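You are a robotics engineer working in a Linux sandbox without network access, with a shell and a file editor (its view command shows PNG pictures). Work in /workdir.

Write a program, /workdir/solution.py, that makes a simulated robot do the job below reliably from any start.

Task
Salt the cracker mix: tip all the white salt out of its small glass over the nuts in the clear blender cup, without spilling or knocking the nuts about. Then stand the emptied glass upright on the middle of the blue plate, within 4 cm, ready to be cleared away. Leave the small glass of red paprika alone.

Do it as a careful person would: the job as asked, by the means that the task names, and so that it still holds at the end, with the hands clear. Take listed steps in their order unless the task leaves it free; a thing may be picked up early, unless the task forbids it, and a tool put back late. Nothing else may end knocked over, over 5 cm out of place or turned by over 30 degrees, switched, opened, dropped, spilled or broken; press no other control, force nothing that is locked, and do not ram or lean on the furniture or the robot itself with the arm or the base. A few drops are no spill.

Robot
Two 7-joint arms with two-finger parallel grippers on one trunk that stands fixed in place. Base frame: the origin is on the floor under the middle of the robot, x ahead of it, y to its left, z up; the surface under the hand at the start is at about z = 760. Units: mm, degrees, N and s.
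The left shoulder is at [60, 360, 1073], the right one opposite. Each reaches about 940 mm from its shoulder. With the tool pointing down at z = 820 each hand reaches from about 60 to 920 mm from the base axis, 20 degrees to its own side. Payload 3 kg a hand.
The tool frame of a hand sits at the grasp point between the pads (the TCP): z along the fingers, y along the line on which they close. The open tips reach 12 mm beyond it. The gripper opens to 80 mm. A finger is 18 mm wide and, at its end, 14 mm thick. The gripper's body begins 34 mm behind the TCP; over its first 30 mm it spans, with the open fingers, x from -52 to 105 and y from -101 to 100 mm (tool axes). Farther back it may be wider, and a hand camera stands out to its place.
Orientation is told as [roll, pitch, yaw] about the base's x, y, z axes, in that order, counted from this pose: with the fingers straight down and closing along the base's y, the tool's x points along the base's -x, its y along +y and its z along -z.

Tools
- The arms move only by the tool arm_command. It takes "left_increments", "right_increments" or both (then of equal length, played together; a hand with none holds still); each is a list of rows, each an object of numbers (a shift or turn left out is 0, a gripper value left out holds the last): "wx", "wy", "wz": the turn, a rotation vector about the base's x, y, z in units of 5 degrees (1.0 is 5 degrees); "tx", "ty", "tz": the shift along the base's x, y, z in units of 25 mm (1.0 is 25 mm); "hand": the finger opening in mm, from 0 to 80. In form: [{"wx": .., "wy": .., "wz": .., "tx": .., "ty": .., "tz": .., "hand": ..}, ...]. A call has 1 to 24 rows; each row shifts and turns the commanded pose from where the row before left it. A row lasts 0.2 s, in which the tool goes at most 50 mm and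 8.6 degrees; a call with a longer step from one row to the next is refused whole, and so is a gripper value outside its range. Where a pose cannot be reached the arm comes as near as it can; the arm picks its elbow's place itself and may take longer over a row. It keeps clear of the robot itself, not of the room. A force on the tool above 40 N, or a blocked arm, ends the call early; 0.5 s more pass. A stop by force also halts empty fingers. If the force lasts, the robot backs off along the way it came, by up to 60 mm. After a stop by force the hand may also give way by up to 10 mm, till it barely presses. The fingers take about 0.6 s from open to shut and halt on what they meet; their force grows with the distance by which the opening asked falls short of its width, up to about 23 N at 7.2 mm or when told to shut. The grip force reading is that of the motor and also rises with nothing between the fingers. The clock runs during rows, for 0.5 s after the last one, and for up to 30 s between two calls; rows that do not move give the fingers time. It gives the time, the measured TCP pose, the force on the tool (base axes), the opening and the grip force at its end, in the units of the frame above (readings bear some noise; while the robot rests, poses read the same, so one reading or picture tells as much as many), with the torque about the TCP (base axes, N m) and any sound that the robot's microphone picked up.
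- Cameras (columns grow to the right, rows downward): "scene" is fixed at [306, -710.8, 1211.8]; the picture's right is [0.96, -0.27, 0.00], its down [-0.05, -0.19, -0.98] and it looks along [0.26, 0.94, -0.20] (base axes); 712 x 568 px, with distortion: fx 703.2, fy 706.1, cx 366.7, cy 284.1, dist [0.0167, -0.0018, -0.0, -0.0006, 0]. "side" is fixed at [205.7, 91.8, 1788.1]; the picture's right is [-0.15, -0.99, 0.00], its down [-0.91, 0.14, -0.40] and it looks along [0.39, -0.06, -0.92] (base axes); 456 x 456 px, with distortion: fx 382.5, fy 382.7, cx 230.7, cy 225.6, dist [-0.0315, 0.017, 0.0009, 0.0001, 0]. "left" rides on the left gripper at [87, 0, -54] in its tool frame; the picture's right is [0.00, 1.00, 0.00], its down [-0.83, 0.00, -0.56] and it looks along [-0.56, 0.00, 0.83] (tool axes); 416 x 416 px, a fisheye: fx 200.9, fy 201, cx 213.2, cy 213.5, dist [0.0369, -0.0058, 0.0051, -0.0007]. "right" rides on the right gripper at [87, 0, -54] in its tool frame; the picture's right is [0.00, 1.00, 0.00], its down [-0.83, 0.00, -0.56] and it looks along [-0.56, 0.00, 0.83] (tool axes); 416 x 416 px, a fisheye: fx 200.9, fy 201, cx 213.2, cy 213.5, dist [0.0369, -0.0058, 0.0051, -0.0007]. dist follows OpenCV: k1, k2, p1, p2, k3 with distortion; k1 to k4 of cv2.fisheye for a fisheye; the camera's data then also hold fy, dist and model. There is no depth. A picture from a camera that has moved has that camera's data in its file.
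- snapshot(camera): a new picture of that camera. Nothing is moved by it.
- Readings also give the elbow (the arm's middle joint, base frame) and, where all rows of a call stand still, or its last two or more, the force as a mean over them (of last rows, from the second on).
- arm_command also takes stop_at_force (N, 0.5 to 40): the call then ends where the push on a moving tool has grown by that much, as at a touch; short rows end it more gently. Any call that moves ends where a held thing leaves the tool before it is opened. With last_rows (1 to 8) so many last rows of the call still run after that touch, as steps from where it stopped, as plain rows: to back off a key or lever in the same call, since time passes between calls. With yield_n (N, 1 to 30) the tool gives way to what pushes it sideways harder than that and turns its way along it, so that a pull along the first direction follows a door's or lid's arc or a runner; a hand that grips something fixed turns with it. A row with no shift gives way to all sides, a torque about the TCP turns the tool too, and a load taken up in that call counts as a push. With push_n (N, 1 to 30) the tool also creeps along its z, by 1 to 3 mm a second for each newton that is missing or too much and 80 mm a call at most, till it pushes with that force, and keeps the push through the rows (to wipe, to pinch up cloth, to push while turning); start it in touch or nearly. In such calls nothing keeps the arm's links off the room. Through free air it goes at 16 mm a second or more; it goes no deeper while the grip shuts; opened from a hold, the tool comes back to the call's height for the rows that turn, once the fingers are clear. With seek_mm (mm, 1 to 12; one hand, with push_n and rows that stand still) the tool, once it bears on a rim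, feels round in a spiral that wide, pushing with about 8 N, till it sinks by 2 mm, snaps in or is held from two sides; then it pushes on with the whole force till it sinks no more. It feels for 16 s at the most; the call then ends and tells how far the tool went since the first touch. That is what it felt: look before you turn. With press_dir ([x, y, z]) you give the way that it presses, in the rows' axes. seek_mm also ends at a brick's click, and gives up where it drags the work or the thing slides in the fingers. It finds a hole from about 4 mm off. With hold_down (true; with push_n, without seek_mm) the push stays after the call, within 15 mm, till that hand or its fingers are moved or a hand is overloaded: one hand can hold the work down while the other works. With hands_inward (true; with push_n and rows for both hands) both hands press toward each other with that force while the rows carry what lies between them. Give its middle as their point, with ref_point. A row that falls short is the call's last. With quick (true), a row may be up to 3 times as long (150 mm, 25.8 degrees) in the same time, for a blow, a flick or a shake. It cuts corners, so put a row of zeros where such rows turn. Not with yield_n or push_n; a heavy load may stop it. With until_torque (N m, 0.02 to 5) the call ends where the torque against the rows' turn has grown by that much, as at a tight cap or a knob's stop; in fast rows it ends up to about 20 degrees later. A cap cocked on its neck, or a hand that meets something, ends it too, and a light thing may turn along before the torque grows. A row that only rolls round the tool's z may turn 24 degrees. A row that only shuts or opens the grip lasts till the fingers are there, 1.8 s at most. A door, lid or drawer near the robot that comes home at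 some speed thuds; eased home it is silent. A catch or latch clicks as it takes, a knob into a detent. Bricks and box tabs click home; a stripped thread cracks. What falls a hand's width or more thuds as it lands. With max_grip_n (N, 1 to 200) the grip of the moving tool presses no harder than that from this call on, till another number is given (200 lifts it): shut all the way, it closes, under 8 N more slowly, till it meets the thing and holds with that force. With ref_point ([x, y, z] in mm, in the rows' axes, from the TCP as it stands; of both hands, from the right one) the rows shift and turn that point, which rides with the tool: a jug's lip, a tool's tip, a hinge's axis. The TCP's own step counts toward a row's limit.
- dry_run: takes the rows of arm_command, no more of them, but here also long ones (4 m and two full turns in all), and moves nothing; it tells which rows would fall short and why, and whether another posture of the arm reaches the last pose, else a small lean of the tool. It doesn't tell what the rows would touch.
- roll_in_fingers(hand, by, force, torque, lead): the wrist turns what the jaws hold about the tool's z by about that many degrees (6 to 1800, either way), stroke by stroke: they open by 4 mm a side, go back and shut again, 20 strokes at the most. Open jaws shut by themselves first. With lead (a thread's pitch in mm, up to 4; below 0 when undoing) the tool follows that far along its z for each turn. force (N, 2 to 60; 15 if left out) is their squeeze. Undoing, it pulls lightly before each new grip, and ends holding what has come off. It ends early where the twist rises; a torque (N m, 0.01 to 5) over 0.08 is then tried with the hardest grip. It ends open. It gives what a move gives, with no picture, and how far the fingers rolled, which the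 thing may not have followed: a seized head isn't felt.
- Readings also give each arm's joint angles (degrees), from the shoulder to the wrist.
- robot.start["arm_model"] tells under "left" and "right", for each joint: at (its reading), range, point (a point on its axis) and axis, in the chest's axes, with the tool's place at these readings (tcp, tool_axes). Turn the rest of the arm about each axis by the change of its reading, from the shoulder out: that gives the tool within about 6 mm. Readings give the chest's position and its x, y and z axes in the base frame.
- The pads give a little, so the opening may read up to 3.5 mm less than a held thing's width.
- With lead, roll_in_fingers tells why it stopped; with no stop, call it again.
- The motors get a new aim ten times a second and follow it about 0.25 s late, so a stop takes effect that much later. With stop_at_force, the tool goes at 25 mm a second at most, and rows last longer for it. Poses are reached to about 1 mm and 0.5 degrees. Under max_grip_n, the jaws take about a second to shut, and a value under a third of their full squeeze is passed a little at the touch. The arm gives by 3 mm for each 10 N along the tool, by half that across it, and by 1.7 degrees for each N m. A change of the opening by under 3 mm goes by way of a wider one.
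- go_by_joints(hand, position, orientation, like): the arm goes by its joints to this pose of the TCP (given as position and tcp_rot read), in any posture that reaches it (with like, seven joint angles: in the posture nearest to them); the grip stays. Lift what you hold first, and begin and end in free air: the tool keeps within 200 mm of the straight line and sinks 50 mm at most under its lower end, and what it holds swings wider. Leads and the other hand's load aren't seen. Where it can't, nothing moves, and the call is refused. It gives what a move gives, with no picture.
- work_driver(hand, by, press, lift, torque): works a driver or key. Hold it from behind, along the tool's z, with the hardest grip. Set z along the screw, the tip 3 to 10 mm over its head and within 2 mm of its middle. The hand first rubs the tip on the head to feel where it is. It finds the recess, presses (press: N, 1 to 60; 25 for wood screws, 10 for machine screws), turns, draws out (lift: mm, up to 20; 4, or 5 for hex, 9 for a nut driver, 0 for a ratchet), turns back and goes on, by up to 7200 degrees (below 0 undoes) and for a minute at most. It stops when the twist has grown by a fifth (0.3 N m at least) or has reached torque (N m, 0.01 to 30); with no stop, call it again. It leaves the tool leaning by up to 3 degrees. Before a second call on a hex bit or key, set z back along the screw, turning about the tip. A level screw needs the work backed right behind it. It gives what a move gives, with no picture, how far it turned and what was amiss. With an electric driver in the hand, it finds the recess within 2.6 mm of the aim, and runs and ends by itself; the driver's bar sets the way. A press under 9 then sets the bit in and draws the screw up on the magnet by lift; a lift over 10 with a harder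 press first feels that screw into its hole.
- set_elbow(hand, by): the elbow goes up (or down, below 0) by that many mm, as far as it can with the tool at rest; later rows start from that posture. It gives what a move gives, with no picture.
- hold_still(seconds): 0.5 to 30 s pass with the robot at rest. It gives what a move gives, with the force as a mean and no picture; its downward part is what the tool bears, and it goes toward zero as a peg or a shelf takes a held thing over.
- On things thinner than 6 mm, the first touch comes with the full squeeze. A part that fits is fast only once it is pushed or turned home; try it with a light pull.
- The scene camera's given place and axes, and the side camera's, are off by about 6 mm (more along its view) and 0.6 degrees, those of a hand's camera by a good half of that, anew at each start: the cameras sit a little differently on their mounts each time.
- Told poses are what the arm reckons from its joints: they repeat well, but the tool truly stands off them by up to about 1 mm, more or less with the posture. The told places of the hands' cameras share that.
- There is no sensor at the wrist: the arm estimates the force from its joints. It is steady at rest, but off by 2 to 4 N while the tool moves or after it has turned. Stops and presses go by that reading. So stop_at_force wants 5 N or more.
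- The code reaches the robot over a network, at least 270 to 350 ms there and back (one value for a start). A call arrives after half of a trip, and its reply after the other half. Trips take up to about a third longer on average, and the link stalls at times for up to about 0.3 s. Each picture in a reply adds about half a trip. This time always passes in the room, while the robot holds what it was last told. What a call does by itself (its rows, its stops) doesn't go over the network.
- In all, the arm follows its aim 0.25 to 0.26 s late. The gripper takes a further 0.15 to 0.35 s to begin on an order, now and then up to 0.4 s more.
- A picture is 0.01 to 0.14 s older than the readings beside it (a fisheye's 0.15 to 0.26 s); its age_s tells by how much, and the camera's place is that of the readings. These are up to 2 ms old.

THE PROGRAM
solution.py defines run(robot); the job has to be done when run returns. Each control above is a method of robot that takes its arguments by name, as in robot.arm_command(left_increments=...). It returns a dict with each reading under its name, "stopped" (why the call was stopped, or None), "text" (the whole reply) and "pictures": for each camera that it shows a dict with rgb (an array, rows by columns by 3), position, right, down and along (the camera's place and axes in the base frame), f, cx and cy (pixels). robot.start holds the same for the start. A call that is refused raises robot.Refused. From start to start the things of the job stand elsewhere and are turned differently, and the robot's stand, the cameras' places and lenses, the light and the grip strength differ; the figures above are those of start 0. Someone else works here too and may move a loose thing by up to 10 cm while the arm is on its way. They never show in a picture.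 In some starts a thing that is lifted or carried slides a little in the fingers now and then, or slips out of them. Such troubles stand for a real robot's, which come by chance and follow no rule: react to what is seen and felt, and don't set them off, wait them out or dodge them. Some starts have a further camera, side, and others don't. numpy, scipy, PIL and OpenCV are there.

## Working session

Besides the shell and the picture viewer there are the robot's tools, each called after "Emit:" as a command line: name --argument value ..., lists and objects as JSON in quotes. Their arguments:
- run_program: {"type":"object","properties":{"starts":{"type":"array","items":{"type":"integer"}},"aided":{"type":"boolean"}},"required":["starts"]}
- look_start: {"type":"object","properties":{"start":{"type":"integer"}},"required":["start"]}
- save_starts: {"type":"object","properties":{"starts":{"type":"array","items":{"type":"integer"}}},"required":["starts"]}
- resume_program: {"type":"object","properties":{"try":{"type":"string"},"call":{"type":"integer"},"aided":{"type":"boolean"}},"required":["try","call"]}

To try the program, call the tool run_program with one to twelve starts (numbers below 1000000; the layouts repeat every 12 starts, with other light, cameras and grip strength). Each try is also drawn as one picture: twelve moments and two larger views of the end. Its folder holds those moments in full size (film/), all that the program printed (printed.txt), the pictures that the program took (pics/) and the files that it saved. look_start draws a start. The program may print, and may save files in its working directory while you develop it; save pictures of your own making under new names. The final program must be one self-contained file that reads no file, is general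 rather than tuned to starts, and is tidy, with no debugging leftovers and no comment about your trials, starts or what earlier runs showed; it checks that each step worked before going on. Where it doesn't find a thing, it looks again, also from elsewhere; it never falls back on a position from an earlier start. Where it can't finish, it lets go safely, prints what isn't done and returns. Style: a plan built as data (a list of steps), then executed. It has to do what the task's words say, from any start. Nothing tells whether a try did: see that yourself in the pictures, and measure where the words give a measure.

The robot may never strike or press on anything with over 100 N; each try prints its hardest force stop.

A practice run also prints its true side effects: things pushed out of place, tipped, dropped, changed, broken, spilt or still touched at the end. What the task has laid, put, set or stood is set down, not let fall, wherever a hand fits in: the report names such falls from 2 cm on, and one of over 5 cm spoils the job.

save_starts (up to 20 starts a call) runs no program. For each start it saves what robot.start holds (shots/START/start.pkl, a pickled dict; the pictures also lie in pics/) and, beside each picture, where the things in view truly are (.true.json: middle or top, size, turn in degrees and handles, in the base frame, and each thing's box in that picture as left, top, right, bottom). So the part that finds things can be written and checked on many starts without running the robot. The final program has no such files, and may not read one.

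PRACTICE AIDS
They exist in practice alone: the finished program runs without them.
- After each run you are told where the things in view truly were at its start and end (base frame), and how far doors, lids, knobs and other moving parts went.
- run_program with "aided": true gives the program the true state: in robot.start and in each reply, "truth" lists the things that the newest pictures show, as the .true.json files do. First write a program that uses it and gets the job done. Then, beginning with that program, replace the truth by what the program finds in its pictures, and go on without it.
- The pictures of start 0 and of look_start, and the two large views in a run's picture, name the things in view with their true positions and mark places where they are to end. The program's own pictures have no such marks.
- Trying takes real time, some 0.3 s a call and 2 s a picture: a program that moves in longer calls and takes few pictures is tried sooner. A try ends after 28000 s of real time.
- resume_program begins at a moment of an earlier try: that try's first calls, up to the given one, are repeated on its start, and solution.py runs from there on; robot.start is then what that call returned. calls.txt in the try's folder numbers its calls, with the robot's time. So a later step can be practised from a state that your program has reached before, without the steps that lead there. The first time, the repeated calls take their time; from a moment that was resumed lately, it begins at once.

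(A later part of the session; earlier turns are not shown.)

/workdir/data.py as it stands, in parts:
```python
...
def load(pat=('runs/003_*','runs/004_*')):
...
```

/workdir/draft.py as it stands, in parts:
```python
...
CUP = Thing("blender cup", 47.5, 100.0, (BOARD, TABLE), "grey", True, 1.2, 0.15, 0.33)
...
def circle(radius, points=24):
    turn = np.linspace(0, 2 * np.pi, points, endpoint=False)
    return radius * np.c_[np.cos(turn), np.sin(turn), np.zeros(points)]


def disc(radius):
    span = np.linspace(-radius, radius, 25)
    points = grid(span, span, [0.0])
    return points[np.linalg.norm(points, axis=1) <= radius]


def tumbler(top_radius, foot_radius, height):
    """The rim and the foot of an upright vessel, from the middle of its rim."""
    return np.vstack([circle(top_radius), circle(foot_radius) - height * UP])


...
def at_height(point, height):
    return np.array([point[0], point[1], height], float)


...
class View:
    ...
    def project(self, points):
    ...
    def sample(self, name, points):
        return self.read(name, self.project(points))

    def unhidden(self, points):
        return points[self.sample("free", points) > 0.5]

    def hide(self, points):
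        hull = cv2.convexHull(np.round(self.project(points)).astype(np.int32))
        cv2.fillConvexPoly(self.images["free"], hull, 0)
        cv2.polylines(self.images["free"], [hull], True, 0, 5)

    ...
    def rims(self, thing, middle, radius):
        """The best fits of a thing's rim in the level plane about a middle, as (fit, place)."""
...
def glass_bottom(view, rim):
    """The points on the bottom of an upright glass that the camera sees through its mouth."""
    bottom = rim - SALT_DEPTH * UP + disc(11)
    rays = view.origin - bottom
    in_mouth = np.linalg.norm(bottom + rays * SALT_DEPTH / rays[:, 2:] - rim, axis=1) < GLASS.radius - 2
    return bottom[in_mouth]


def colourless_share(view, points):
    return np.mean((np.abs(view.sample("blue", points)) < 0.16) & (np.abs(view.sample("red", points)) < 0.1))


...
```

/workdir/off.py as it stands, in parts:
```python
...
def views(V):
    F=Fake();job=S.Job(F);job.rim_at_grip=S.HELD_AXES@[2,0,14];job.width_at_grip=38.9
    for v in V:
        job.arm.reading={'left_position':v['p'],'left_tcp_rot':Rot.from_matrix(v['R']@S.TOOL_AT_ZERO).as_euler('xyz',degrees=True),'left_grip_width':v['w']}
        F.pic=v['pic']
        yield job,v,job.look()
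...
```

```bash
cd /workdir; cat > t22.py <<'E'
import glob,sys,cv2,numpy as np,draft as S,replay as R
ims=[]
for i,tag,job,v in R.views('runs/007_start75'):
    if not tag.startswith(('lower','hover','put')): continue
    cup=np.array([802,-150,888.])
    v.hide(cup + S.tumbler(S.CUP.radius, S.CUP.radius - S.CUP_TAPER * S.CUP.height, S.CUP.height))
    print(i,tag,job.arm.position)
    for h in (844,822,816):
        for f,pl in v.rims(S.GLASS,np.array([823,-54,h],float),130)[:2]:
            b=S.glass_bottom(v,pl);ar=v.unhidden(pl+S.circle(32))
            print('   ',h,'%.2f'%f,pl,len(b),len(ar),'%.2f'%S.colourless_share(v,b) if len(b) else None,'%.2f'%np.mean(v.sample('blue',ar)<-0.25), np.median(v.sample('blue',b)) if len(b) else None, np.median(v.sample('red',b)) if len(b) else None,v.sample('blue',ar))
    im=v.picture['rgb'][:,:,::-1].copy()
    for p in v.project(np.array([823,-55,844.])+S.circle(32)): cv2.circle(im,tuple(int(x) for x in p),1,(0,255,0),-1)
    ims.append(im)
cv2.imwrite('v/z.png',np.hstack(ims[1:5]))
E
python3 t22.py
```

```text
2 hover over the glass [750.8  31.7 935.8]
    844 0.92 [822. -55. 844.] 45 21 1.00 1.00 -0.019150179 0.012407271 [-0.4  -0.38 -0.37 -0.36 -0.34 -0.32 -0.36 -0.4  -0.67 -0.41 -0.42 -0.41 -0.46 -0.53 -0.65 -0.34 -0.34 -0.35 -0.34 -0.31 -0.33]
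    844 0.48 [ 953. -157.  844.] 0 24 None 0.71 None None [-0.56 -0.1  -0.1  -0.13 -0.15 -0.03 -0.09 -0.49 -0.59 -0.64 -0.68 -0.63 -0.62 -0.67 -0.67 -0.65 -0.59 -0.53 -0.48 -0.47 -0.65 -0.47 -0.22 -0.65]
    822 0.87 [832. -65. 822.] 42 24 1.00 0.96 -0.009031758 0.0052804 [-0.4  -0.38 -0.37 -0.35 -0.34 -0.32 -0.36 -0.35 -0.28  0.02 -0.46 -0.49 -0.46 -0.55 -0.63 -0.64 -0.45 -0.39 -0.37 -0.36 -0.37 -0.32 -0.3  -0.35]
    822 0.44 [788. -78. 822.] 74 18 0.00 0.83 -0.4100081 0.17771325 [-0.28 -0.48 -0.25 -0.3  -0.66 -0.39 -0.29 -0.33 -0.31 -0.34 -0.29 -0.28 -0.28 -0.27 -0.25 -0.22 -0.48 -0.25]
    816 0.85 [833. -67. 816.] 46 24 1.00 0.96 -0.018295808 0.012527954 [-0.38 -0.34 -0.37 -0.37 -0.38 -0.35 -0.35 -0.39 -0.29 -0.01 -0.61 -0.51 -0.48 -0.55 -0.67 -0.6  -0.52 -0.42 -0.41 -0.33 -0.41 -0.34 -0.34 -0.35]
    816 0.42 [867.  37. 816.] 139 17 0.63 1.00 -0.056292262 0.02196229 [-0.68 -0.63 -0.64 -0.64 -0.69 -0.63 -0.68 -0.72 -0.39 -0.36 -0.36 -0.39 -0.43 -0.4  -0.37 -0.41 -0.61]
3 hover over the glass [814.8 -35.6 935.1]
    844 0.82 [823. -54. 844.] 441 14 1.00 1.00 0.0043396535 0.005518462 [-0.36 -0.39 -0.38 -0.36 -0.46 -0.69 -0.55 -0.59 -0.57 -0.46 -0.31 -0.36 -0.32 -0.31]
    844 0.52 [804. -87. 844.] 353 13 0.06 0.69 -0.548184 0.21857673 [-0.38 -0.42 -0.04 -0.3  -0.06 -0.13 -0.44 -0.31 -0.31 -0.32 -0.21 -0.28 -0.4 ]
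    822 0.81 [825. -61. 822.] 441 14 1.00 1.00 0.0031809602 0.005481604 [-0.34 -0.36 -0.37 -0.37 -0.52 -0.54 -0.59 -0.6  -0.53 -0.48 -0.35 -0.38 -0.34 -0.31]
    822 0.50 [804. -94. 822.] 349 14 0.05 0.93 -0.5481767 0.22001079 [-0.42 -0.41 -0.58 -0.57 -0.35 -0.4  -0.44 -0.36 -0.35 -0.29 -0.32 -0.23 -0.36 -0.42]
    816 0.85 [826. -64. 816.] 441 15 1.00 1.00 -0.0002951445 0.0075903507 [-0.34 -0.35 -0.37 -0.34 -0.4  -0.54 -0.53 -0.51 -0.61 -0.5  -0.45 -0.33 -0.36 -0.36 -0.31]
    816 0.49 [803. -94. 816.] 356 14 0.08 0.86 -0.53089356 0.21304084 [-0.52 -0.43 -0.53 -0.55 -0.18 -0.32 -0.36 -0.32 -0.29 -0.28 -0.3  -0.21 -0.43 -0.4 ]
4 lower the hand beside the glass [811.7 -19.6 837.9]
    844 0.87 [821. -55. 844.] 230 20 1.00 0.70 -0.0063247704 0.0072947284 [-0.34 -0.35 -0.33 -0.36 -0.32 -0.31 -0.38 -0.34 -0.24 -0.25 -0.2  -0.19 -0.22 -0.36 -0.61 -0.22 -0.26 -0.35 -0.36 -0.32]
    844 0.64 [950.  16. 844.] 0 17 None 0.41 None None [-0.02 -0.03 -0.45 -0.55 -0.65 -0.7  -0.64 -0.69 -0.58 -0.09 -0.01 -0.02 -0.02 -0.02 -0.01 -0.   -0.01]
    822 0.75 [830. -68. 822.] 175 21 1.00 0.95 -0.010916969 0.010201328 [-0.36 -0.35 -0.32 -0.36 -0.33 -0.33 -0.42 -0.72 -0.4  -0.62 -0.24 -0.29 -0.54 -0.65 -0.61 -0.29 -0.3  -0.33 -0.35 -0.34 -0.33]
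    822 0.66 [822. -78. 822.] 106 18 0.05 0.72 -0.4356208 0.18280834 [-0.32 -0.32 -0.14 -0.53 -0.57 -0.01 -0.01 -0.13 -0.52 -0.24 -0.3  -0.48 -0.67 -0.52 -0.26 -0.3  -0.36 -0.37]
    816 0.65 [833. -72. 816.] 156 21 0.92 0.67 -0.014900925 0.013251122 [-0.34 -0.36 -0.33 -0.38 -0.38 -0.32 -0.43 -0.62  0.68  0.33 -0.14 -0.04 -0.09  0.01 -0.   -0.32 -0.29 -0.34 -0.32 -0.34 -0.33]
    816 0.64 [826. -65. 816.] 233 22 1.00 0.82 -0.0049406113 0.0077312505 [-0.35 -0.33 -0.34 -0.35 -0.33 -0.32 -0.39 -0.64 -0.35 -0.19 -0.19 -0.25 -0.28 -0.71 -0.59 -0.52 -0.35 -0.18 -0.25 -0.31 -0.36 -0.32]
5 hover over the glass [823.3 -46.9 913.5]
    844 0.55 [823. -53. 844.] 441 11 1.00 1.00 0.0016221638 0.0065051364 [-0.37 -0.39 -0.6  -0.45 -0.64 -0.65 -0.42 -0.38 -0.38 -0.3  -0.32]
    844 0.45 [826. -80. 844.] 424 12 0.11 1.00 -0.46544158 0.17454366 [-0.33 -0.31 -0.31 -0.38 -0.27 -0.4  -0.53 -0.76 -0.27 -0.34 -0.31 -0.32]
    822 0.55 [824. -60. 822.] 441 12 1.00 1.00 0.0035899426 0.0027975487 [-0.34 -0.36 -0.51 -0.54 -0.6  -0.74 -0.68 -0.43 -0.37 -0.35 -0.33 -0.29]
    816 0.55 [824. -61. 816.] 441 12 1.00 1.00 0.0036845333 0.0036812206 [-0.33 -0.35 -0.56 -0.54 -0.56 -0.69 -0.56 -0.45 -0.4  -0.36 -0.34 -0.31]
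6 lower the hand beside the glass [814.7 -26.3 817.1]
    844 0.84 [821. -55. 844.] 214 17 1.00 0.76 -0.00050610735 0.0034803727 [-0.37 -0.33 -0.35 -0.33 -0.35 -0.33 -0.36 -0.27 -0.21 -0.19 -0.2  -0.19 -0.54 -0.3  -0.35 -0.34 -0.32]
    844 0.79 [940.  -5. 844.] 0 14 None 0.93 None None [-0.35 -0.64 -0.66 -0.68 -0.69 -0.64 -0.61 -0.6  -0.59 -0.66 -0.61 -0.65 -0.64 -0.05]
    822 0.63 [826. -79. 822.] 59 17 0.00 0.59 -0.5396936 0.2120495 [-0.32 -0.32 -0.34 -0.09 -0.43 -0.25  0.01 -0.02 -0.16 -0.16 -0.15 -0.63 -0.72 -0.32 -0.32 -0.35 -0.38]
    822 0.57 [825. -62. 822.] 230 20 1.00 0.75 0.0018547982 0.0050502545 [-0.35 -0.34 -0.36 -0.37 -0.31 -0.3  -0.29 -0.5  -0.21 -0.19 -0.19 -0.2  -0.29 -0.66 -0.63 -0.4  -0.23 -0.32 -0.34 -0.33]
    816 0.63 [830. -81. 816.] 65 18 0.00 0.67 -0.5006828 0.17669532 [-0.31 -0.33 -0.34 -0.33 -0.   -0.51  0.02 -0.01 -0.02 -0.3  -0.4  -0.21 -0.07 -0.26 -0.32 -0.35 -0.35 -0.34]
    816 0.59 [824. -64. 816.] 234 22 1.00 0.68 -0.0024273256 0.0074064387 [-0.34 -0.33 -0.35 -0.34 -0.32 -0.33 -0.41 -0.4  -0.19 -0.19 -0.2  -0.21 -0.26 -0.56 -0.76 -0.05 -0.58 -0.54 -0.48 -0.07 -0.05 -0.27]
7 hover over the glass [813.8 -34.9 934.8]
    844 0.82 [822. -53. 844.] 441 14 1.00 1.00 0.011242013 -0.0011583972 [-0.37 -0.35 -0.41 -0.34 -0.42 -0.61 -0.5  -0.67 -0.52 -0.41 -0.34 -0.34 -0.3  -0.35]
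    844 0.51 [804. -86. 844.] 351 12 0.09 0.58 -0.5451969 0.23709854 [-0.41 -0.32  0.13 -0.18 -0.06 -0.06 -0.66 -0.31 -0.32 -0.22 -0.3  -0.35]
    822 0.81 [825. -61. 822.] 441 15 1.00 1.00 0.009398437 -0.0005219327 [-0.31 -0.33 -0.37 -0.33 -0.4  -0.52 -0.55 -0.54 -0.62 -0.63 -0.41 -0.33 -0.34 -0.34 -0.31]
    822 0.48 [804. -93. 822.] 348 16 0.07 0.81 -0.55051357 0.23655444 [-0.42 -0.35 -0.43 -0.44 -0.31 -0.24 -0.65 -0.33 -0.34 -0.26 -0.26 -0.25 -0.22 -0.3  -0.35 -0.43]
    816 0.88 [826. -63. 816.] 441 15 1.00 1.00 0.0077636233 0.0010087432 [-0.31 -0.33 -0.36 -0.35 -0.41 -0.51 -0.59 -0.57 -0.61 -0.54 -0.41 -0.33 -0.34 -0.34 -0.31]
    816 0.47 [801. -97. 816.] 334 13 0.00 0.92 -0.57036006 0.24787757 [-0.4  -0.5  -0.62 -0.56 -0.66 -0.43 -0.25 -0.35 -0.32 -0.28 -0.29 -0.22 -0.42]
8 lower the hand beside the glass [808.9 -20.  838.5]
    844 0.87 [821. -56. 844.] 213 20 1.00 0.75 0.002629587 0.0007772732 [-0.36 -0.34 -0.37 -0.36 -0.3  -0.34 -0.38 -0.47 -0.24 -0.19 -0.21 -0.22 -0.24 -0.52 -0.85 -0.28 -0.29 -0.33 -0.34 -0.32]
    844 0.62 [ 934. -136.  844.] 0 24 None 0.62 None None [-0.12 -0.14 -0.11 -0.21 -0.12 -0.08 -0.13 -0.42 -0.65 -0.68 -0.66 -0.65 -0.68 -0.71 -0.72 -0.67 -0.62 -0.58 -0.24 -0.49 -0.41 -0.29 -0.23 -0.62]
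    822 0.72 [831. -67. 822.] 169 21 1.00 1.00 -0.02616536 0.007392167 [-0.34 -0.34 -0.36 -0.35 -0.36 -0.31 -0.32 -0.65 -0.36 -0.68 -0.29 -0.26 -0.46 -0.54 -0.53 -0.31 -0.29 -0.35 -0.32 -0.31 -0.32]
    822 0.68 [823. -70. 822.] 166 20 1.00 0.90 -0.02950039 0.010684213 [-0.36 -0.31 -0.33 -0.37 -0.31 -0.6  -0.73 -0.47 -0.54 -0.24 -0.25 -0.26 -0.56 -0.64 -0.63 -0.26 -0.29 -0.34 -0.36 -0.32]
    816 0.71 [834. -72. 816.] 143 21 0.83 0.67 -0.05472238 0.019677175 [-0.34 -0.32 -0.35 -0.36 -0.37 -0.33 -0.35 -0.7  -0.24 -0.09 -0.18 -0.12 -0.11  0.01 -0.1  -0.27 -0.33 -0.35 -0.33 -0.3  -0.34]
    816 0.67 [824. -77. 816.] 129 19 0.60 0.68 -0.10671523 0.051704857 [-0.31 -0.32 -0.1  -0.12 -0.36 -0.09 -0.12  0.1  -0.4  -0.21 -0.3  -0.45 -0.74 -0.66 -0.26 -0.32 -0.31 -0.37 -0.33]
9 put the fingers round the glass [820.1 -55.2 829.8]
    844 0.72 [949. -17. 844.] 0 16 None 0.81 None None [-0.03 -0.37 -0.6  -0.7  -0.65 -0.69 -0.62 -0.64 -0.64 -0.68 -0.63 -0.64 -0.66 -0.64 -0.02 -0.03]
    844 0.63 [821. -55. 844.] 441 6 1.00 1.00 0.00833667 0.0013173134 [-0.81 -0.48 -0.32 -0.38 -0.33 -0.35]
    822 0.76 [825. -64. 822.] 441 10 1.00 1.00 -0.004966231 0.00688852 [-0.36 -0.58 -0.66 -0.56 -0.49 -0.45 -0.36 -0.39 -0.37 -0.34]
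    822 0.55 [823. -55. 822.] 441 9 1.00 1.00 0.011195816 -0.0005185177 [-0.63 -0.52 -0.61 -0.55 -0.47 -0.34 -0.35 -0.33 -0.34]
    816 0.78 [830. -65. 816.] 441 13 0.97 0.92 -0.007335126 0.00859431 [-0.34 -0.15 -0.31 -0.6  -0.61 -0.6  -0.57 -0.55 -0.39 -0.37 -0.38 -0.36 -0.37]
    816 0.66 [822. -57. 816.] 441 9 1.00 1.00 0.011478577 -0.00021617813 [-0.64 -0.52 -0.67 -0.49 -0.41 -0.31 -0.32 -0.37 -0.37]
```

View /workdir/v/z.png

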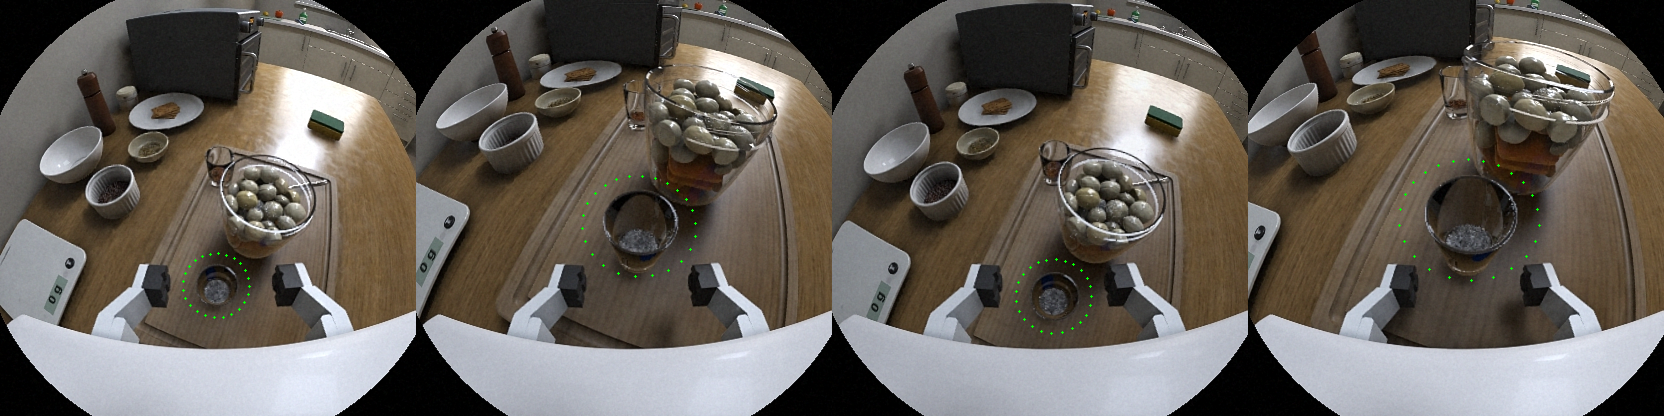

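```bash
cd /workdir; cat > t23.py <<'E'
import glob,sys,pickle,numpy as np,draft as S,replay as R
from multiprocessing import Pool
G=[(731,79),(746,39),(881,53),(823,-56),(878,-9),(734,40),(891,40),(723,-22),(796,-5),(851,32),(730,-2),(792,-58)]
C=[(748,-49),(798,-49),(798,-49),(798,-149),(848,-99),(798,-99),(848,-99),(798,-149),(798,-99),(798,-99),(798,-149),(798,-149)]
def one(d):
    out=[]
    L=int(d.split('start')[1])%12
    g=np.array([*G[L],844.]);c=np.array([*C[L],888.])
    for i,tag,job,v in R.views(d):
        p=job.arm.position
        if tag=='start' or p[0]<640: continue
        if tag.startswith(('find the blue','look at','turn','carry the glass over')): continue
        hold=job.arm.holding
        # cup
        for h in (888,860):
          for f,pl in v.rims(S.CUP,S.at_height(c,h),340 if tag.startswith('find') else 230):
            top=v.unhidden(pl-S.NUT_DEPTH*S.UP+S.disc(36))
            if len(top)<100: continue
            grey=v.sample('grey',top)
            lump=np.mean([np.median(np.abs(grey-v.sample('grey',top+s))) for s in S.circle(6,6)])
            out.append(dict(k='cup',d=d,i=i,tag=tag,hold=hold,h=h,f=f,pl=pl,dist=np.linalg.norm((pl-c)[:2]),lump=lump,blue=np.median(v.sample('blue',top)),red=np.median(v.sample('red',top)),n=len(top),
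                 b=v.sample('blue',top),g=grey))
        if hold: continue
        v.hide(c + S.tumbler(S.CUP.radius, S.CUP.radius - S.CUP_TAPER * S.CUP.height, S.CUP.height))
        for h in (844,822,816):
          for f,pl in v.rims(S.GLASS,S.at_height(g,h),340 if tag.startswith('find') else 230):
            b=S.glass_bottom(v,pl);ar=v.unhidden(pl+S.circle(32))
            if len(b)<10 or len(ar)<4: continue
            out.append(dict(k='glass',d=d,i=i,tag=tag,h=h,f=f,pl=pl,dist=np.linalg.norm((pl-g)[:2]),share=S.colourless_share(v,b),ar=v.sample('blue',ar),nb=len(b)))
    return out
if __name__=='__main__':
    with Pool(2) as P: r=sum(P.map(one,sorted(glob.glob('runs/00[567]*'))),[])
    pickle.dump(r,open('cues.pkl','wb'))
E
time python3 t23.py
```

```text
real	3m29.994s
user	6m21.907s
sys	0m5.950s
```

```bash
cd /workdir; cat > t24.py <<'E'
import pickle,numpy as np,collections
np.set_printoptions(precision=2,suppress=True,linewidth=200)
r=pickle.load(open('cues.pkl','rb'))
gl=[x for x in r if x['k']=='glass']
def best(xs,h):
    o={}
    for x in xs:
        if x['h']==h and x['dist']<8:
            k=(x['d'],x['i'])
            if k not in o or x['f']>o[k]['f']: o[k]=x
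    return list(o.values())
T=best(gl,844)
for tag in ('find','hover','lower','put'):
    t=[x for x in T if x['tag'].startswith(tag)]
    print(tag,len(t),'fit',np.sort([x['f'] for x in t])[:4],'share',np.sort([x['share'] for x in t])[:4],'frac',np.sort([np.mean(x['ar']<-.25) for x in t])[:5],'frac15',np.sort([np.mean(x['ar']<-.15) for x in t])[:4],'med',np.sort([np.median(x['ar']) for x in t])[::-1][:4],'nb',np.sort([x['nb'] for x in t])[:4],'nar',np.sort([len(x['ar']) for x in t])[:4])
F=[x for x in gl if x['dist']>35 and x['share']>.6]
print(len(F))
for th in (-.25,-.2,-.17,-.15):
  for fr in (.5,.6,.7,.8):
    print(th,fr,sum(x['share']>.75 and np.mean(x['ar']<th)>fr for x in F),end=' | ')
  print()
for x in sorted(F,key=lambda x:-np.mean(x['ar']<-.15))[:40]:
    print(x['d'][5:],x['i'],x['tag'][:6],x['h'],'%.2f'%x['f'],x['pl'],'sh %.2f'%x['share'],'fr25 %.2f fr15 %.2f'%(np.mean(x['ar']<-.25),np.mean(x['ar']<-.15)),x['nb'],len(x['ar']))
cu=[x for x in r if x['k']=='cup']
T=best(cu,888)
print('CUP')
for tag in sorted({(x['tag'][:12],x['hold']) for x in T}):
    t=[x for x in T if (x['tag'][:12],x['hold'])==tag]
    print(tag,len(t),'fit',np.sort([x['f'] for x in t])[:4],'lump',np.sort([x['lump'] for x in t])[:4],'blue',np.sort([x['blue'] for x in t])[[0,1,-2,-1]] if len(t)>3 else [x['blue'] for x in t],'red',np.sort([x['red'] for x in t])[[0,-1]],'n',np.sort([x['n'] for x in t])[:3])
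F=[x for x in cu if x['dist']>60 and x['lump']>.15 and -.42<x['blue']<-.12]
print(len(F))
for x in sorted(F,key=lambda x:-x['f'])[:40]:
    print(x['d'][5:],x['i'],x['tag'][:6],x['hold'],x['h'],'%.2f'%x['f'],x['pl'],'lump %.2f blue %.2f red %.2f'%(x['lump'],x['blue'],x['red']),x['n'])
E
python3 t24.py
```

```text
find 39 fit [0.46 0.55 0.56 0.59] share [0.99 1.   1.   1.  ] frac [0.92 0.96 0.96 1.   1.  ] frac15 [0.96 1.   1.   1.  ] med [-0.3  -0.33 -0.34 -0.34] nb [143 151 159 166] nar [21 21 21 22]
hover 39 fit [0.55 0.67 0.68 0.68] share [0.99 1.   1.   1.  ] frac [1. 1. 1. 1. 1.] frac15 [1. 1. 1. 1.] med [-0.33 -0.34 -0.35 -0.35] nb [ 45 441 441 441] nar [11 13 13 13]
lower 38 fit [0.8  0.8  0.81 0.83] share [0.92 0.94 0.98 1.  ] frac [0.7  0.7  0.76 0.83 0.84] frac15 [1. 1. 1. 1.] med [-0.33 -0.33 -0.33 -0.34] nb [214 227 230 234] nar [17 19 19 19]
put 36 fit [0.63 0.63 0.64 0.65] share [1. 1. 1. 1.] frac [0.83 0.86 0.88 0.89 0.89] frac15 [1. 1. 1. 1.] med [-0.32 -0.34 -0.35 -0.35] nb [441 441 441 441] nar [6 6 7 7]
91
-0.25 0.5 27 | -0.25 0.6 1 | -0.25 0.7 1 | -0.25 0.8 1 | 
-0.2 0.5 32 | -0.2 0.6 3 | -0.2 0.7 1 | -0.2 0.8 1 | 
-0.17 0.5 33 | -0.17 0.6 3 | -0.17 0.7 2 | -0.17 0.8 1 | 
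-0.15 0.5 34 | -0.15 0.6 6 | -0.15 0.7 3 | -0.15 0.8 1 | 
005_start42 3 lower  816 0.42 [921.  84. 816.] sh 0.91 fr25 1.00 fr15 1.00 310 16
006_start54 3 lower  822 0.43 [915.  84. 822.] sh 0.74 fr25 1.00 fr15 1.00 331 16
006_start54 3 lower  816 0.42 [918.  83. 816.] sh 0.73 fr25 1.00 fr15 1.00 322 16
007_start78 3 lower  822 0.44 [913.  85. 822.] sh 0.66 fr25 1.00 fr15 1.00 332 16
007_start79 3 lower  822 0.45 [666. -50. 822.] sh 0.80 fr25 0.52 fr15 0.76 82 21
005_start43 3 lower  822 0.47 [667. -47. 822.] sh 0.86 fr25 0.45 fr15 0.75 83 20
005_start43 3 lower  844 0.56 [670. -22. 844.] sh 0.93 fr25 0.41 fr15 0.65 207 17
007_start72 4 find t 844 0.57 [954. -31. 844.] sh 0.65 fr25 0.38 fr15 0.62 103 24
007_start72 5 find t 822 0.55 [962. -32. 822.] sh 1.00 fr25 0.38 fr15 0.62 22 24
007_start79 3 lower  822 0.44 [657. -38. 822.] sh 0.63 fr25 0.38 fr15 0.62 132 16
007_start79 3 lower  844 0.50 [669. -41. 844.] sh 0.94 fr25 0.52 fr15 0.62 63 21
005_start43 3 lower  844 0.44 [661. -19. 844.] sh 0.99 fr25 0.33 fr15 0.60 179 15
007_start79 3 lower  844 0.55 [669. -25. 844.] sh 0.84 fr25 0.47 fr15 0.59 205 17
005_start36 1 find t 822 0.50 [963.  77. 822.] sh 0.80 fr25 0.54 fr15 0.58 35 24
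006_start48 1 find t 822 0.51 [964.  82. 822.] sh 0.86 fr25 0.54 fr15 0.58 28 24
007_start72 1 find t 844 0.47 [952.  77. 844.] sh 0.98 fr25 0.54 fr15 0.58 41 24
007_start72 1 find t 816 0.58 [968.  78. 816.] sh 0.76 fr25 0.54 fr15 0.58 42 24
007_start72 2 find t 816 0.49 [968.  89. 816.] sh 1.00 fr25 0.54 fr15 0.58 15 24
007_start72 4 find t 822 0.55 [970.  75. 822.] sh 0.99 fr25 0.54 fr15 0.58 80 24
007_start72 4 find t 816 0.60 [973.  76. 816.] sh 0.99 fr25 0.54 fr15 0.58 81 24
007_start72 5 find t 822 0.51 [965.  79. 822.] sh 0.88 fr25 0.54 fr15 0.58 42 24
005_start43 3 lower  844 0.49 [670. -39. 844.] sh 0.95 fr25 0.43 fr15 0.57 56 21
005_start43 3 lower  822 0.48 [657. -37. 822.] sh 0.69 fr25 0.38 fr15 0.56 116 16
005_start36 1 find t 844 0.45 [951.  77. 844.] sh 1.00 fr25 0.54 fr15 0.54 30 24
005_start36 1 find t 816 0.53 [967.  78. 816.] sh 1.00 fr25 0.54 fr15 0.54 32 24
005_start36 1 find t 816 0.47 [964. -36. 816.] sh 1.00 fr25 0.38 fr15 0.54 14 24
006_start48 1 find t 844 0.46 [951.  82. 844.] sh 1.00 fr25 0.54 fr15 0.54 26 24
006_start48 1 find t 816 0.55 [967.  83. 816.] sh 0.68 fr25 0.54 fr15 0.54 28 24
006_start50 2 hover  816 0.47 [1018.   83.  816.] sh 1.00 fr25 0.54 fr15 0.54 21 24
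007_start72 2 find t 844 0.49 [946. 198. 844.] sh 1.00 fr25 0.54 fr15 0.54 20 24
007_start72 2 find t 822 0.49 [959. 203. 822.] sh 1.00 fr25 0.54 fr15 0.54 20 24
007_start72 2 find t 816 0.49 [963. 204. 816.] sh 1.00 fr25 0.54 fr15 0.54 20 24
007_start72 4 find t 844 0.47 [959.  73. 844.] sh 1.00 fr25 0.54 fr15 0.54 79 24
007_start72 5 find t 844 0.47 [952.  79. 844.] sh 0.93 fr25 0.54 fr15 0.54 42 24
007_start72 5 find t 816 0.55 [968.  80. 816.] sh 0.76 fr25 0.54 fr15 0.54 42 24
007_start74 2 hover  844 0.48 [1001.   85.  844.] sh 1.00 fr25 0.54 fr15 0.54 34 24
007_start74 2 hover  822 0.47 [1015.   82.  822.] sh 1.00 fr25 0.54 fr15 0.54 32 24
007_start81 5 find t 844 0.46 [993. 162. 844.] sh 1.00 fr25 0.54 fr15 0.54 12 24
007_start81 5 find t 822 0.45 [1007.  162.  822.] sh 1.00 fr25 0.54 fr15 0.54 10 24
007_start81 5 find t 816 0.45 [1011.  162.  816.] sh 1.00 fr25 0.54 fr15 0.54 10 24
CUP
('carry the gl', True) 37 fit [0.62 0.68 0.69 0.76] lump [0.29 0.29 0.29 0.3 ] blue [-0.3  -0.3  -0.23 -0.22] red [0.03 0.08] n [330 396 401]
('find the ble', False) 43 fit [0.42 0.5  0.51 0.53] lump [0.24 0.24 0.25 0.25] blue [-0.31 -0.3  -0.17 -0.17] red [0.02 0.08] n [439 441 441]
('find the ble', True) 2 fit [0.65 0.79] lump [0.29 0.32] blue [np.float32(-0.24277526), np.float32(-0.21006657)] red [0.04 0.06] n [441 441]
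('hover over t', False) 39 fit [0.52 0.53 0.65 0.68] lump [0.25 0.27 0.28 0.29] blue [-0.31 -0.31 -0.23 -0.22] red [0.03 0.08] n [441 441 441]
('lower the ha', False) 32 fit [0.37 0.46 0.5  0.51] lump [0.2  0.21 0.23 0.23] blue [-0.3  -0.28 -0.18 -0.18] red [0.02 0.08] n [379 441 441]
('put the fing', False) 31 fit [0.44 0.47 0.47 0.53] lump [0.2  0.23 0.24 0.26] blue [-0.33 -0.3  -0.21 -0.19] red [0.02 0.09] n [254 286 436]
('tilt the gla', True) 33 fit [0.73 0.75 0.76 0.8 ] lump [0.31 0.31 0.32 0.32] blue [-0.28 -0.28 -0.2  -0.2 ] red [0.02 0.07] n [429 430 431]
577
007_start75 9 put th False 860 0.89 [ 944.4 -221.   860. ] lump 0.16 blue -0.35 red 0.11 441
005_start45 4 put th False 860 0.76 [ 955.2 -151.8  860. ] lump 0.15 blue -0.38 red 0.11 441
007_start76 7 lower  False 860 0.71 [ 990.8 -157.8  860. ] lump 0.16 blue -0.36 red 0.11 441
007_start83 4 put th False 860 0.70 [ 936.  -229.4  860. ] lump 0.17 blue -0.28 red 0.09 441
005_start44 4 put th False 860 0.66 [ 927.6 -178.2  860. ] lump 0.16 blue -0.31 red 0.11 441
007_start72 8 put th False 860 0.64 [ 868.  -105.4  860. ] lump 0.16 blue -0.35 red 0.13 441
007_start75 6 lower  False 860 0.61 [ 930. -191.  860.] lump 0.16 blue -0.38 red 0.13 441
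006_start48 4 put th False 860 0.59 [866.8 -93.4 860. ] lump 0.16 blue -0.31 red 0.11 441
007_start78 9 put th False 860 0.57 [ 836. -159.  860.] lump 0.26 blue -0.23 red 0.06 441
007_start76 4 put th False 888 0.57 [882.8 -34.2 888. ] lump 0.19 blue -0.38 red 0.15 426
005_start38 3 lower  False 888 0.57 [856.8  21.8 888. ] lump 0.15 blue -0.35 red 0.13 441
007_start75 9 put th False 888 0.57 [837.6 -63.8 888. ] lump 0.15 blue -0.40 red 0.16 367
005_start47 4 put th False 860 0.56 [ 922.8 -224.6  860. ] lump 0.18 blue -0.28 red 0.11 441
006_start66 4 put th False 888 0.56 [892.4  22.2 888. ] lump 0.15 blue -0.42 red 0.17 384
007_start78 4 put th False 860 0.55 [ 836.  -161.4  860. ] lump 0.25 blue -0.22 red 0.06 441
007_start75 7 hover  False 888 0.55 [781.2 -90.2 888. ] lump 0.17 blue -0.33 red 0.15 316
007_start75 3 hover  False 888 0.55 [782.4 -90.2 888. ] lump 0.18 blue -0.33 red 0.14 315
005_start45 4 put th False 860 0.53 [ 782.4 -160.2  860. ] lump 0.25 blue -0.24 red 0.06 441
007_start75 9 put th False 888 0.53 [834. -83. 888.] lump 0.17 blue -0.36 red 0.15 440
005_start39 4 put th False 888 0.53 [835.2 -84.2 888. ] lump 0.17 blue -0.37 red 0.15 440
006_start50 3 lower  False 888 0.53 [840.   54.2 888. ] lump 0.16 blue -0.39 red 0.15 369
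006_start50 4 put th False 860 0.53 [ 787.2 -121.   860. ] lump 0.23 blue -0.26 red 0.07 441
007_start78 9 put th False 888 0.52 [878.   -6.6 888. ] lump 0.18 blue -0.38 red 0.16 439
007_start75 4 lower  False 888 0.52 [ 901.2 -128.6  888. ] lump 0.16 blue -0.41 red 0.14 441
007_start72 14 tilt t True 860 0.52 [812.8 -51.4 860. ] lump 0.16 blue -0.42 red 0.15 407
006_start48 3 lower  False 860 0.52 [862.  -87.4 860. ] lump 0.16 blue -0.30 red 0.10 441
005_start39 6 tilt t True 860 0.51 [ 861.6 -150.2  860. ] lump 0.15 blue -0.36 red 0.13 353
005_start39 3 lower  False 860 0.51 [ 771.6 -219.8  860. ] lump 0.21 blue -0.19 red 0.06 441
007_start74 6 tilt t True 860 0.51 [860.4 -52.6 860. ] lump 0.15 blue -0.38 red 0.13 406
007_start74 3 lower  False 888 0.51 [949.2 -46.6 888. ] lump 0.18 blue -0.37 red 0.10 441
007_start74 3 lower  False 860 0.51 [ 792. -127.  860.] lump 0.26 blue -0.25 red 0.06 441
007_start74 4 put th False 860 0.51 [ 786.  -122.2  860. ] lump 0.26 blue -0.26 red 0.06 405
007_start75 8 lower  False 860 0.50 [ 774.  -217.4  860. ] lump 0.24 blue -0.19 red 0.06 441
007_start72 8 put th False 888 0.50 [701.2  -8.2 888. ] lump 0.16 blue -0.17 red 0.06 441
005_start40 4 put th False 888 0.50 [874.4 -42.6 888. ] lump 0.21 blue -0.40 red 0.16 430
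005_start47 4 put th False 888 0.49 [807.6 -80.6 888. ] lump 0.19 blue -0.39 red 0.15 428
005_start40 3 lower  False 888 0.49 [832.4 -35.4 888. ] lump 0.16 blue -0.35 red 0.13 441
007_start78 4 put th False 888 0.49 [881.6  -9.  888. ] lump 0.16 blue -0.39 red 0.16 441
007_start74 4 put th False 860 0.49 [ 780.  -142.6  860. ] lump 0.19 blue -0.26 red 0.06 394
005_start40 4 put th False 888 0.49 [980.  -36.6 888. ] lump 0.17 blue -0.32 red 0.13 441
```

```bash
cd /workdir; grep -H -v '^Done' runs/00[3456]*/printed.txt | cut -c1-200 | grep -v runs/004 | grep -v runs/003; cat >> t24.py <<'E'
print('----')
F=[x for x in cu if x['dist']>60 and x['tag'].startswith(('find','hover','carry','tilt'))]
for l,b,rd in ((.15,-.42,9),(.18,-.42,9),(.18,-.38,9),(.19,-.37,9),(.19,-.36,9),(.2,-.36,9),(.18,-.38,.12),(.19,-.38,.11)):
    z=[x for x in F if x['lump']>l and b<x['blue']<-.12 and x['red']<rd]
    print(l,b,rd,len(z),np.sort([x['f'] for x in z])[::-1][:8])
for x in sorted(z,key=lambda x:-x['f'])[:20]:
    print(x['d'][5:],x['i'],x['tag'][:6],x['hold'],x['h'],'%.2f'%x['f'],x['pl'],'%d lump %.2f blue %.2f red %.2f'%(x['dist'],x['lump'],x['blue'],x['red']),x['n'])
E
python3 t24.py | sed -n '/^----/,$p'
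```

```text
runs/005_start40/printed.txt:Setback at 'carry the glass to the plate': stopped in row 6 (left hand): the arm was blocked (upper arm on something outside); the commanded pose is now the measured one
runs/005_start40/printed.txt:Setback at 'carry the glass to the plate': stopped in row 1 (left hand): the arm was blocked; the commanded pose is now the measured one
runs/005_start40/printed.txt:Setback at 'carry the glass to the plate': stopped in row 1 (left hand): the arm was blocked (upper arm on something outside); the commanded pose is now the measured one
runs/005_start40/printed.txt:Setback at 'carry the glass to the plate': stopped in row 2 (left hand): the arm was blocked (upper arm on something outside); the commanded pose is now the measured one
runs/005_start40/printed.txt:Setback at 'carry the glass to the plate': stopped in row 2 (left hand): the arm was blocked; the commanded pose is now the measured one
runs/005_start40/printed.txt:Setback at 'carry the glass to the plate': stopped in row 1 (left hand): the arm was blocked (upper arm on something outside); the commanded pose is now the measured one
runs/005_start40/printed.txt:Setback at 'carry the glass to the plate': stopped in row 2 (left hand): the arm was blocked (upper arm on something outside); the commanded pose is now the measured one
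runs/005_start40/printed.txt:Setback at 'carry the glass to the plate': stopped in row 2 (left hand): the arm was blocked; the commanded pose is now the measured one
runs/005_start40/printed.txt:Not done: stand the glass on the plate
runs/005_start42/printed.txt:Setback at 'turn the glass upright': the arm fell short of its pose
runs/005_start42/printed.txt:Setback at 'carry the glass to the plate': stopped in row 9 (left hand): the arm was blocked (upper arm on something outside); the commanded pose is now the measured one
runs/005_start42/printed.txt:Setback at 'carry the glass to the plate': stopped in row 2 (left hand): the arm was blocked; the commanded pose is now the measured one
runs/005_start42/printed.txt:Setback at 'carry the glass to the plate': stopped in row 2 (left hand): the arm was blocked; the commanded pose is now the measured one
runs/005_start42/printed.txt:Setback at 'carry the glass to the plate': stopped in row 2 (left hand): the arm was blocked; the commanded pose is now the measured one
runs/005_start42/printed.txt:Setback at 'carry the glass to the plate': stopped in row 2 (left hand): the arm was blocked (upper arm on something outside); the commanded pose is now the measured one
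runs/005_start42/printed.txt:Setback at 'carry the glass to the plate': stopped in row 2 (left hand): the arm was blocked; the commanded pose is now the measured one
runs/005_start42/printed.txt:Setback at 'carry the glass to the plate': stopped in row 2 (left hand): the arm was blocked; the commanded pose is now the measured one
runs/005_start42/printed.txt:Not done: stand the glass on the plate
runs/006_start54/printed.txt:Setback at 'let go and withdraw': the blue plate is not where it was
runs/006_start54/printed.txt:Setback at 'let go and withdraw': the blue plate is not where it was
runs/006_start54/printed.txt:Setback at 'let go and withdraw': the blue plate is not where it was
runs/006_start54/printed.txt:Setback at 'lower the hand beside the glass': the salt glass has moved
----
0.15 -0.42 9 229 [0.55 0.55 0.52 0.51 0.51 0.48 0.47 0.46]
0.18 -0.42 9 102 [0.55 0.48 0.44 0.43 0.43 0.43 0.43 0.43]
0.18 -0.38 9 102 [0.55 0.48 0.44 0.43 0.43 0.43 0.43 0.43]
0.19 -0.37 9 76 [0.48 0.44 0.43 0.43 0.43 0.43 0.43 0.42]
0.19 -0.36 9 76 [0.48 0.44 0.43 0.43 0.43 0.43 0.43 0.42]
0.2 -0.36 9 56 [0.48 0.44 0.43 0.43 0.43 0.43 0.42 0.41]
0.18 -0.38 0.12 81 [0.48 0.44 0.43 0.43 0.43 0.43 0.43 0.42]
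0.19 -0.38 0.11 49 [0.48 0.44 0.43 0.43 0.43 0.43 0.42 0.41]
005_start40 1 find t False 860 0.48 [1042.4  -88.2  860. ] 194 lump 0.20 blue -0.18 red 0.07 441
006_start48 1 find t False 860 0.44 [961.6 -40.6 860. ] 213 lump 0.20 blue -0.14 red 0.06 441
007_start72 1 find t False 860 0.43 [961.6 -45.4 860. ] 213 lump 0.22 blue -0.18 red 0.08 441
007_start72 5 find t False 860 0.43 [962.8 -44.2 860. ] 214 lump 0.22 blue -0.19 red 0.09 441
007_start83 1 find t False 860 0.43 [1008.  -129.8  860. ] 210 lump 0.19 blue -0.14 red 0.05 441
007_start75 7 hover  False 860 0.43 [ 766.8 -201.8  860. ] 61 lump 0.26 blue -0.15 red 0.05 441
005_start39 2 hover  False 860 0.42 [ 841.2 -204.2  860. ] 70 lump 0.30 blue -0.25 red 0.10 441
007_start74 1 find t False 860 0.41 [1000.8  -47.8  860. ] 202 lump 0.19 blue -0.17 red 0.07 441
005_start41 1 find t False 860 0.41 [1002.   -88.2  860. ] 204 lump 0.19 blue -0.14 red 0.06 441
005_start40 1 find t False 888 0.40 [1008.8  -73.8  888. ] 162 lump 0.20 blue -0.23 red 0.10 441
005_start37 1 find t False 860 0.40 [1002.   -45.4  860. ] 204 lump 0.20 blue -0.15 red 0.07 441
006_start66 1 find t False 860 0.40 [1044.8  -87.   860. ] 197 lump 0.19 blue -0.15 red 0.06 441
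005_start36 1 find t False 860 0.40 [962.8 -45.4 860. ] 214 lump 0.21 blue -0.15 red 0.07 441
006_start48 1 find t False 860 0.40 [794.8 -98.2 860. ] 67 lump 0.20 blue -0.27 red 0.10 441
007_start75 7 hover  False 860 0.40 [ 840.  -200.6  860. ] 66 lump 0.29 blue -0.24 red 0.09 441
007_start72 1 find t False 888 0.40 [950.8 -34.6 888. ] 203 lump 0.23 blue -0.16 red 0.07 441
005_start39 1 find t False 860 0.40 [1004.4 -129.8  860. ] 207 lump 0.21 blue -0.15 red 0.07 441
007_start72 4 find t False 860 0.39 [970.  -51.4 860. ] 222 lump 0.21 blue -0.19 red 0.10 441
007_start72 5 find t False 888 0.39 [952.  -33.4 888. ] 204 lump 0.23 blue -0.17 red 0.07 441
005_start44 1 find t False 860 0.39 [1003.2  -89.4  860. ] 205 lump 0.21 blue -0.16 red 0.06 441
```

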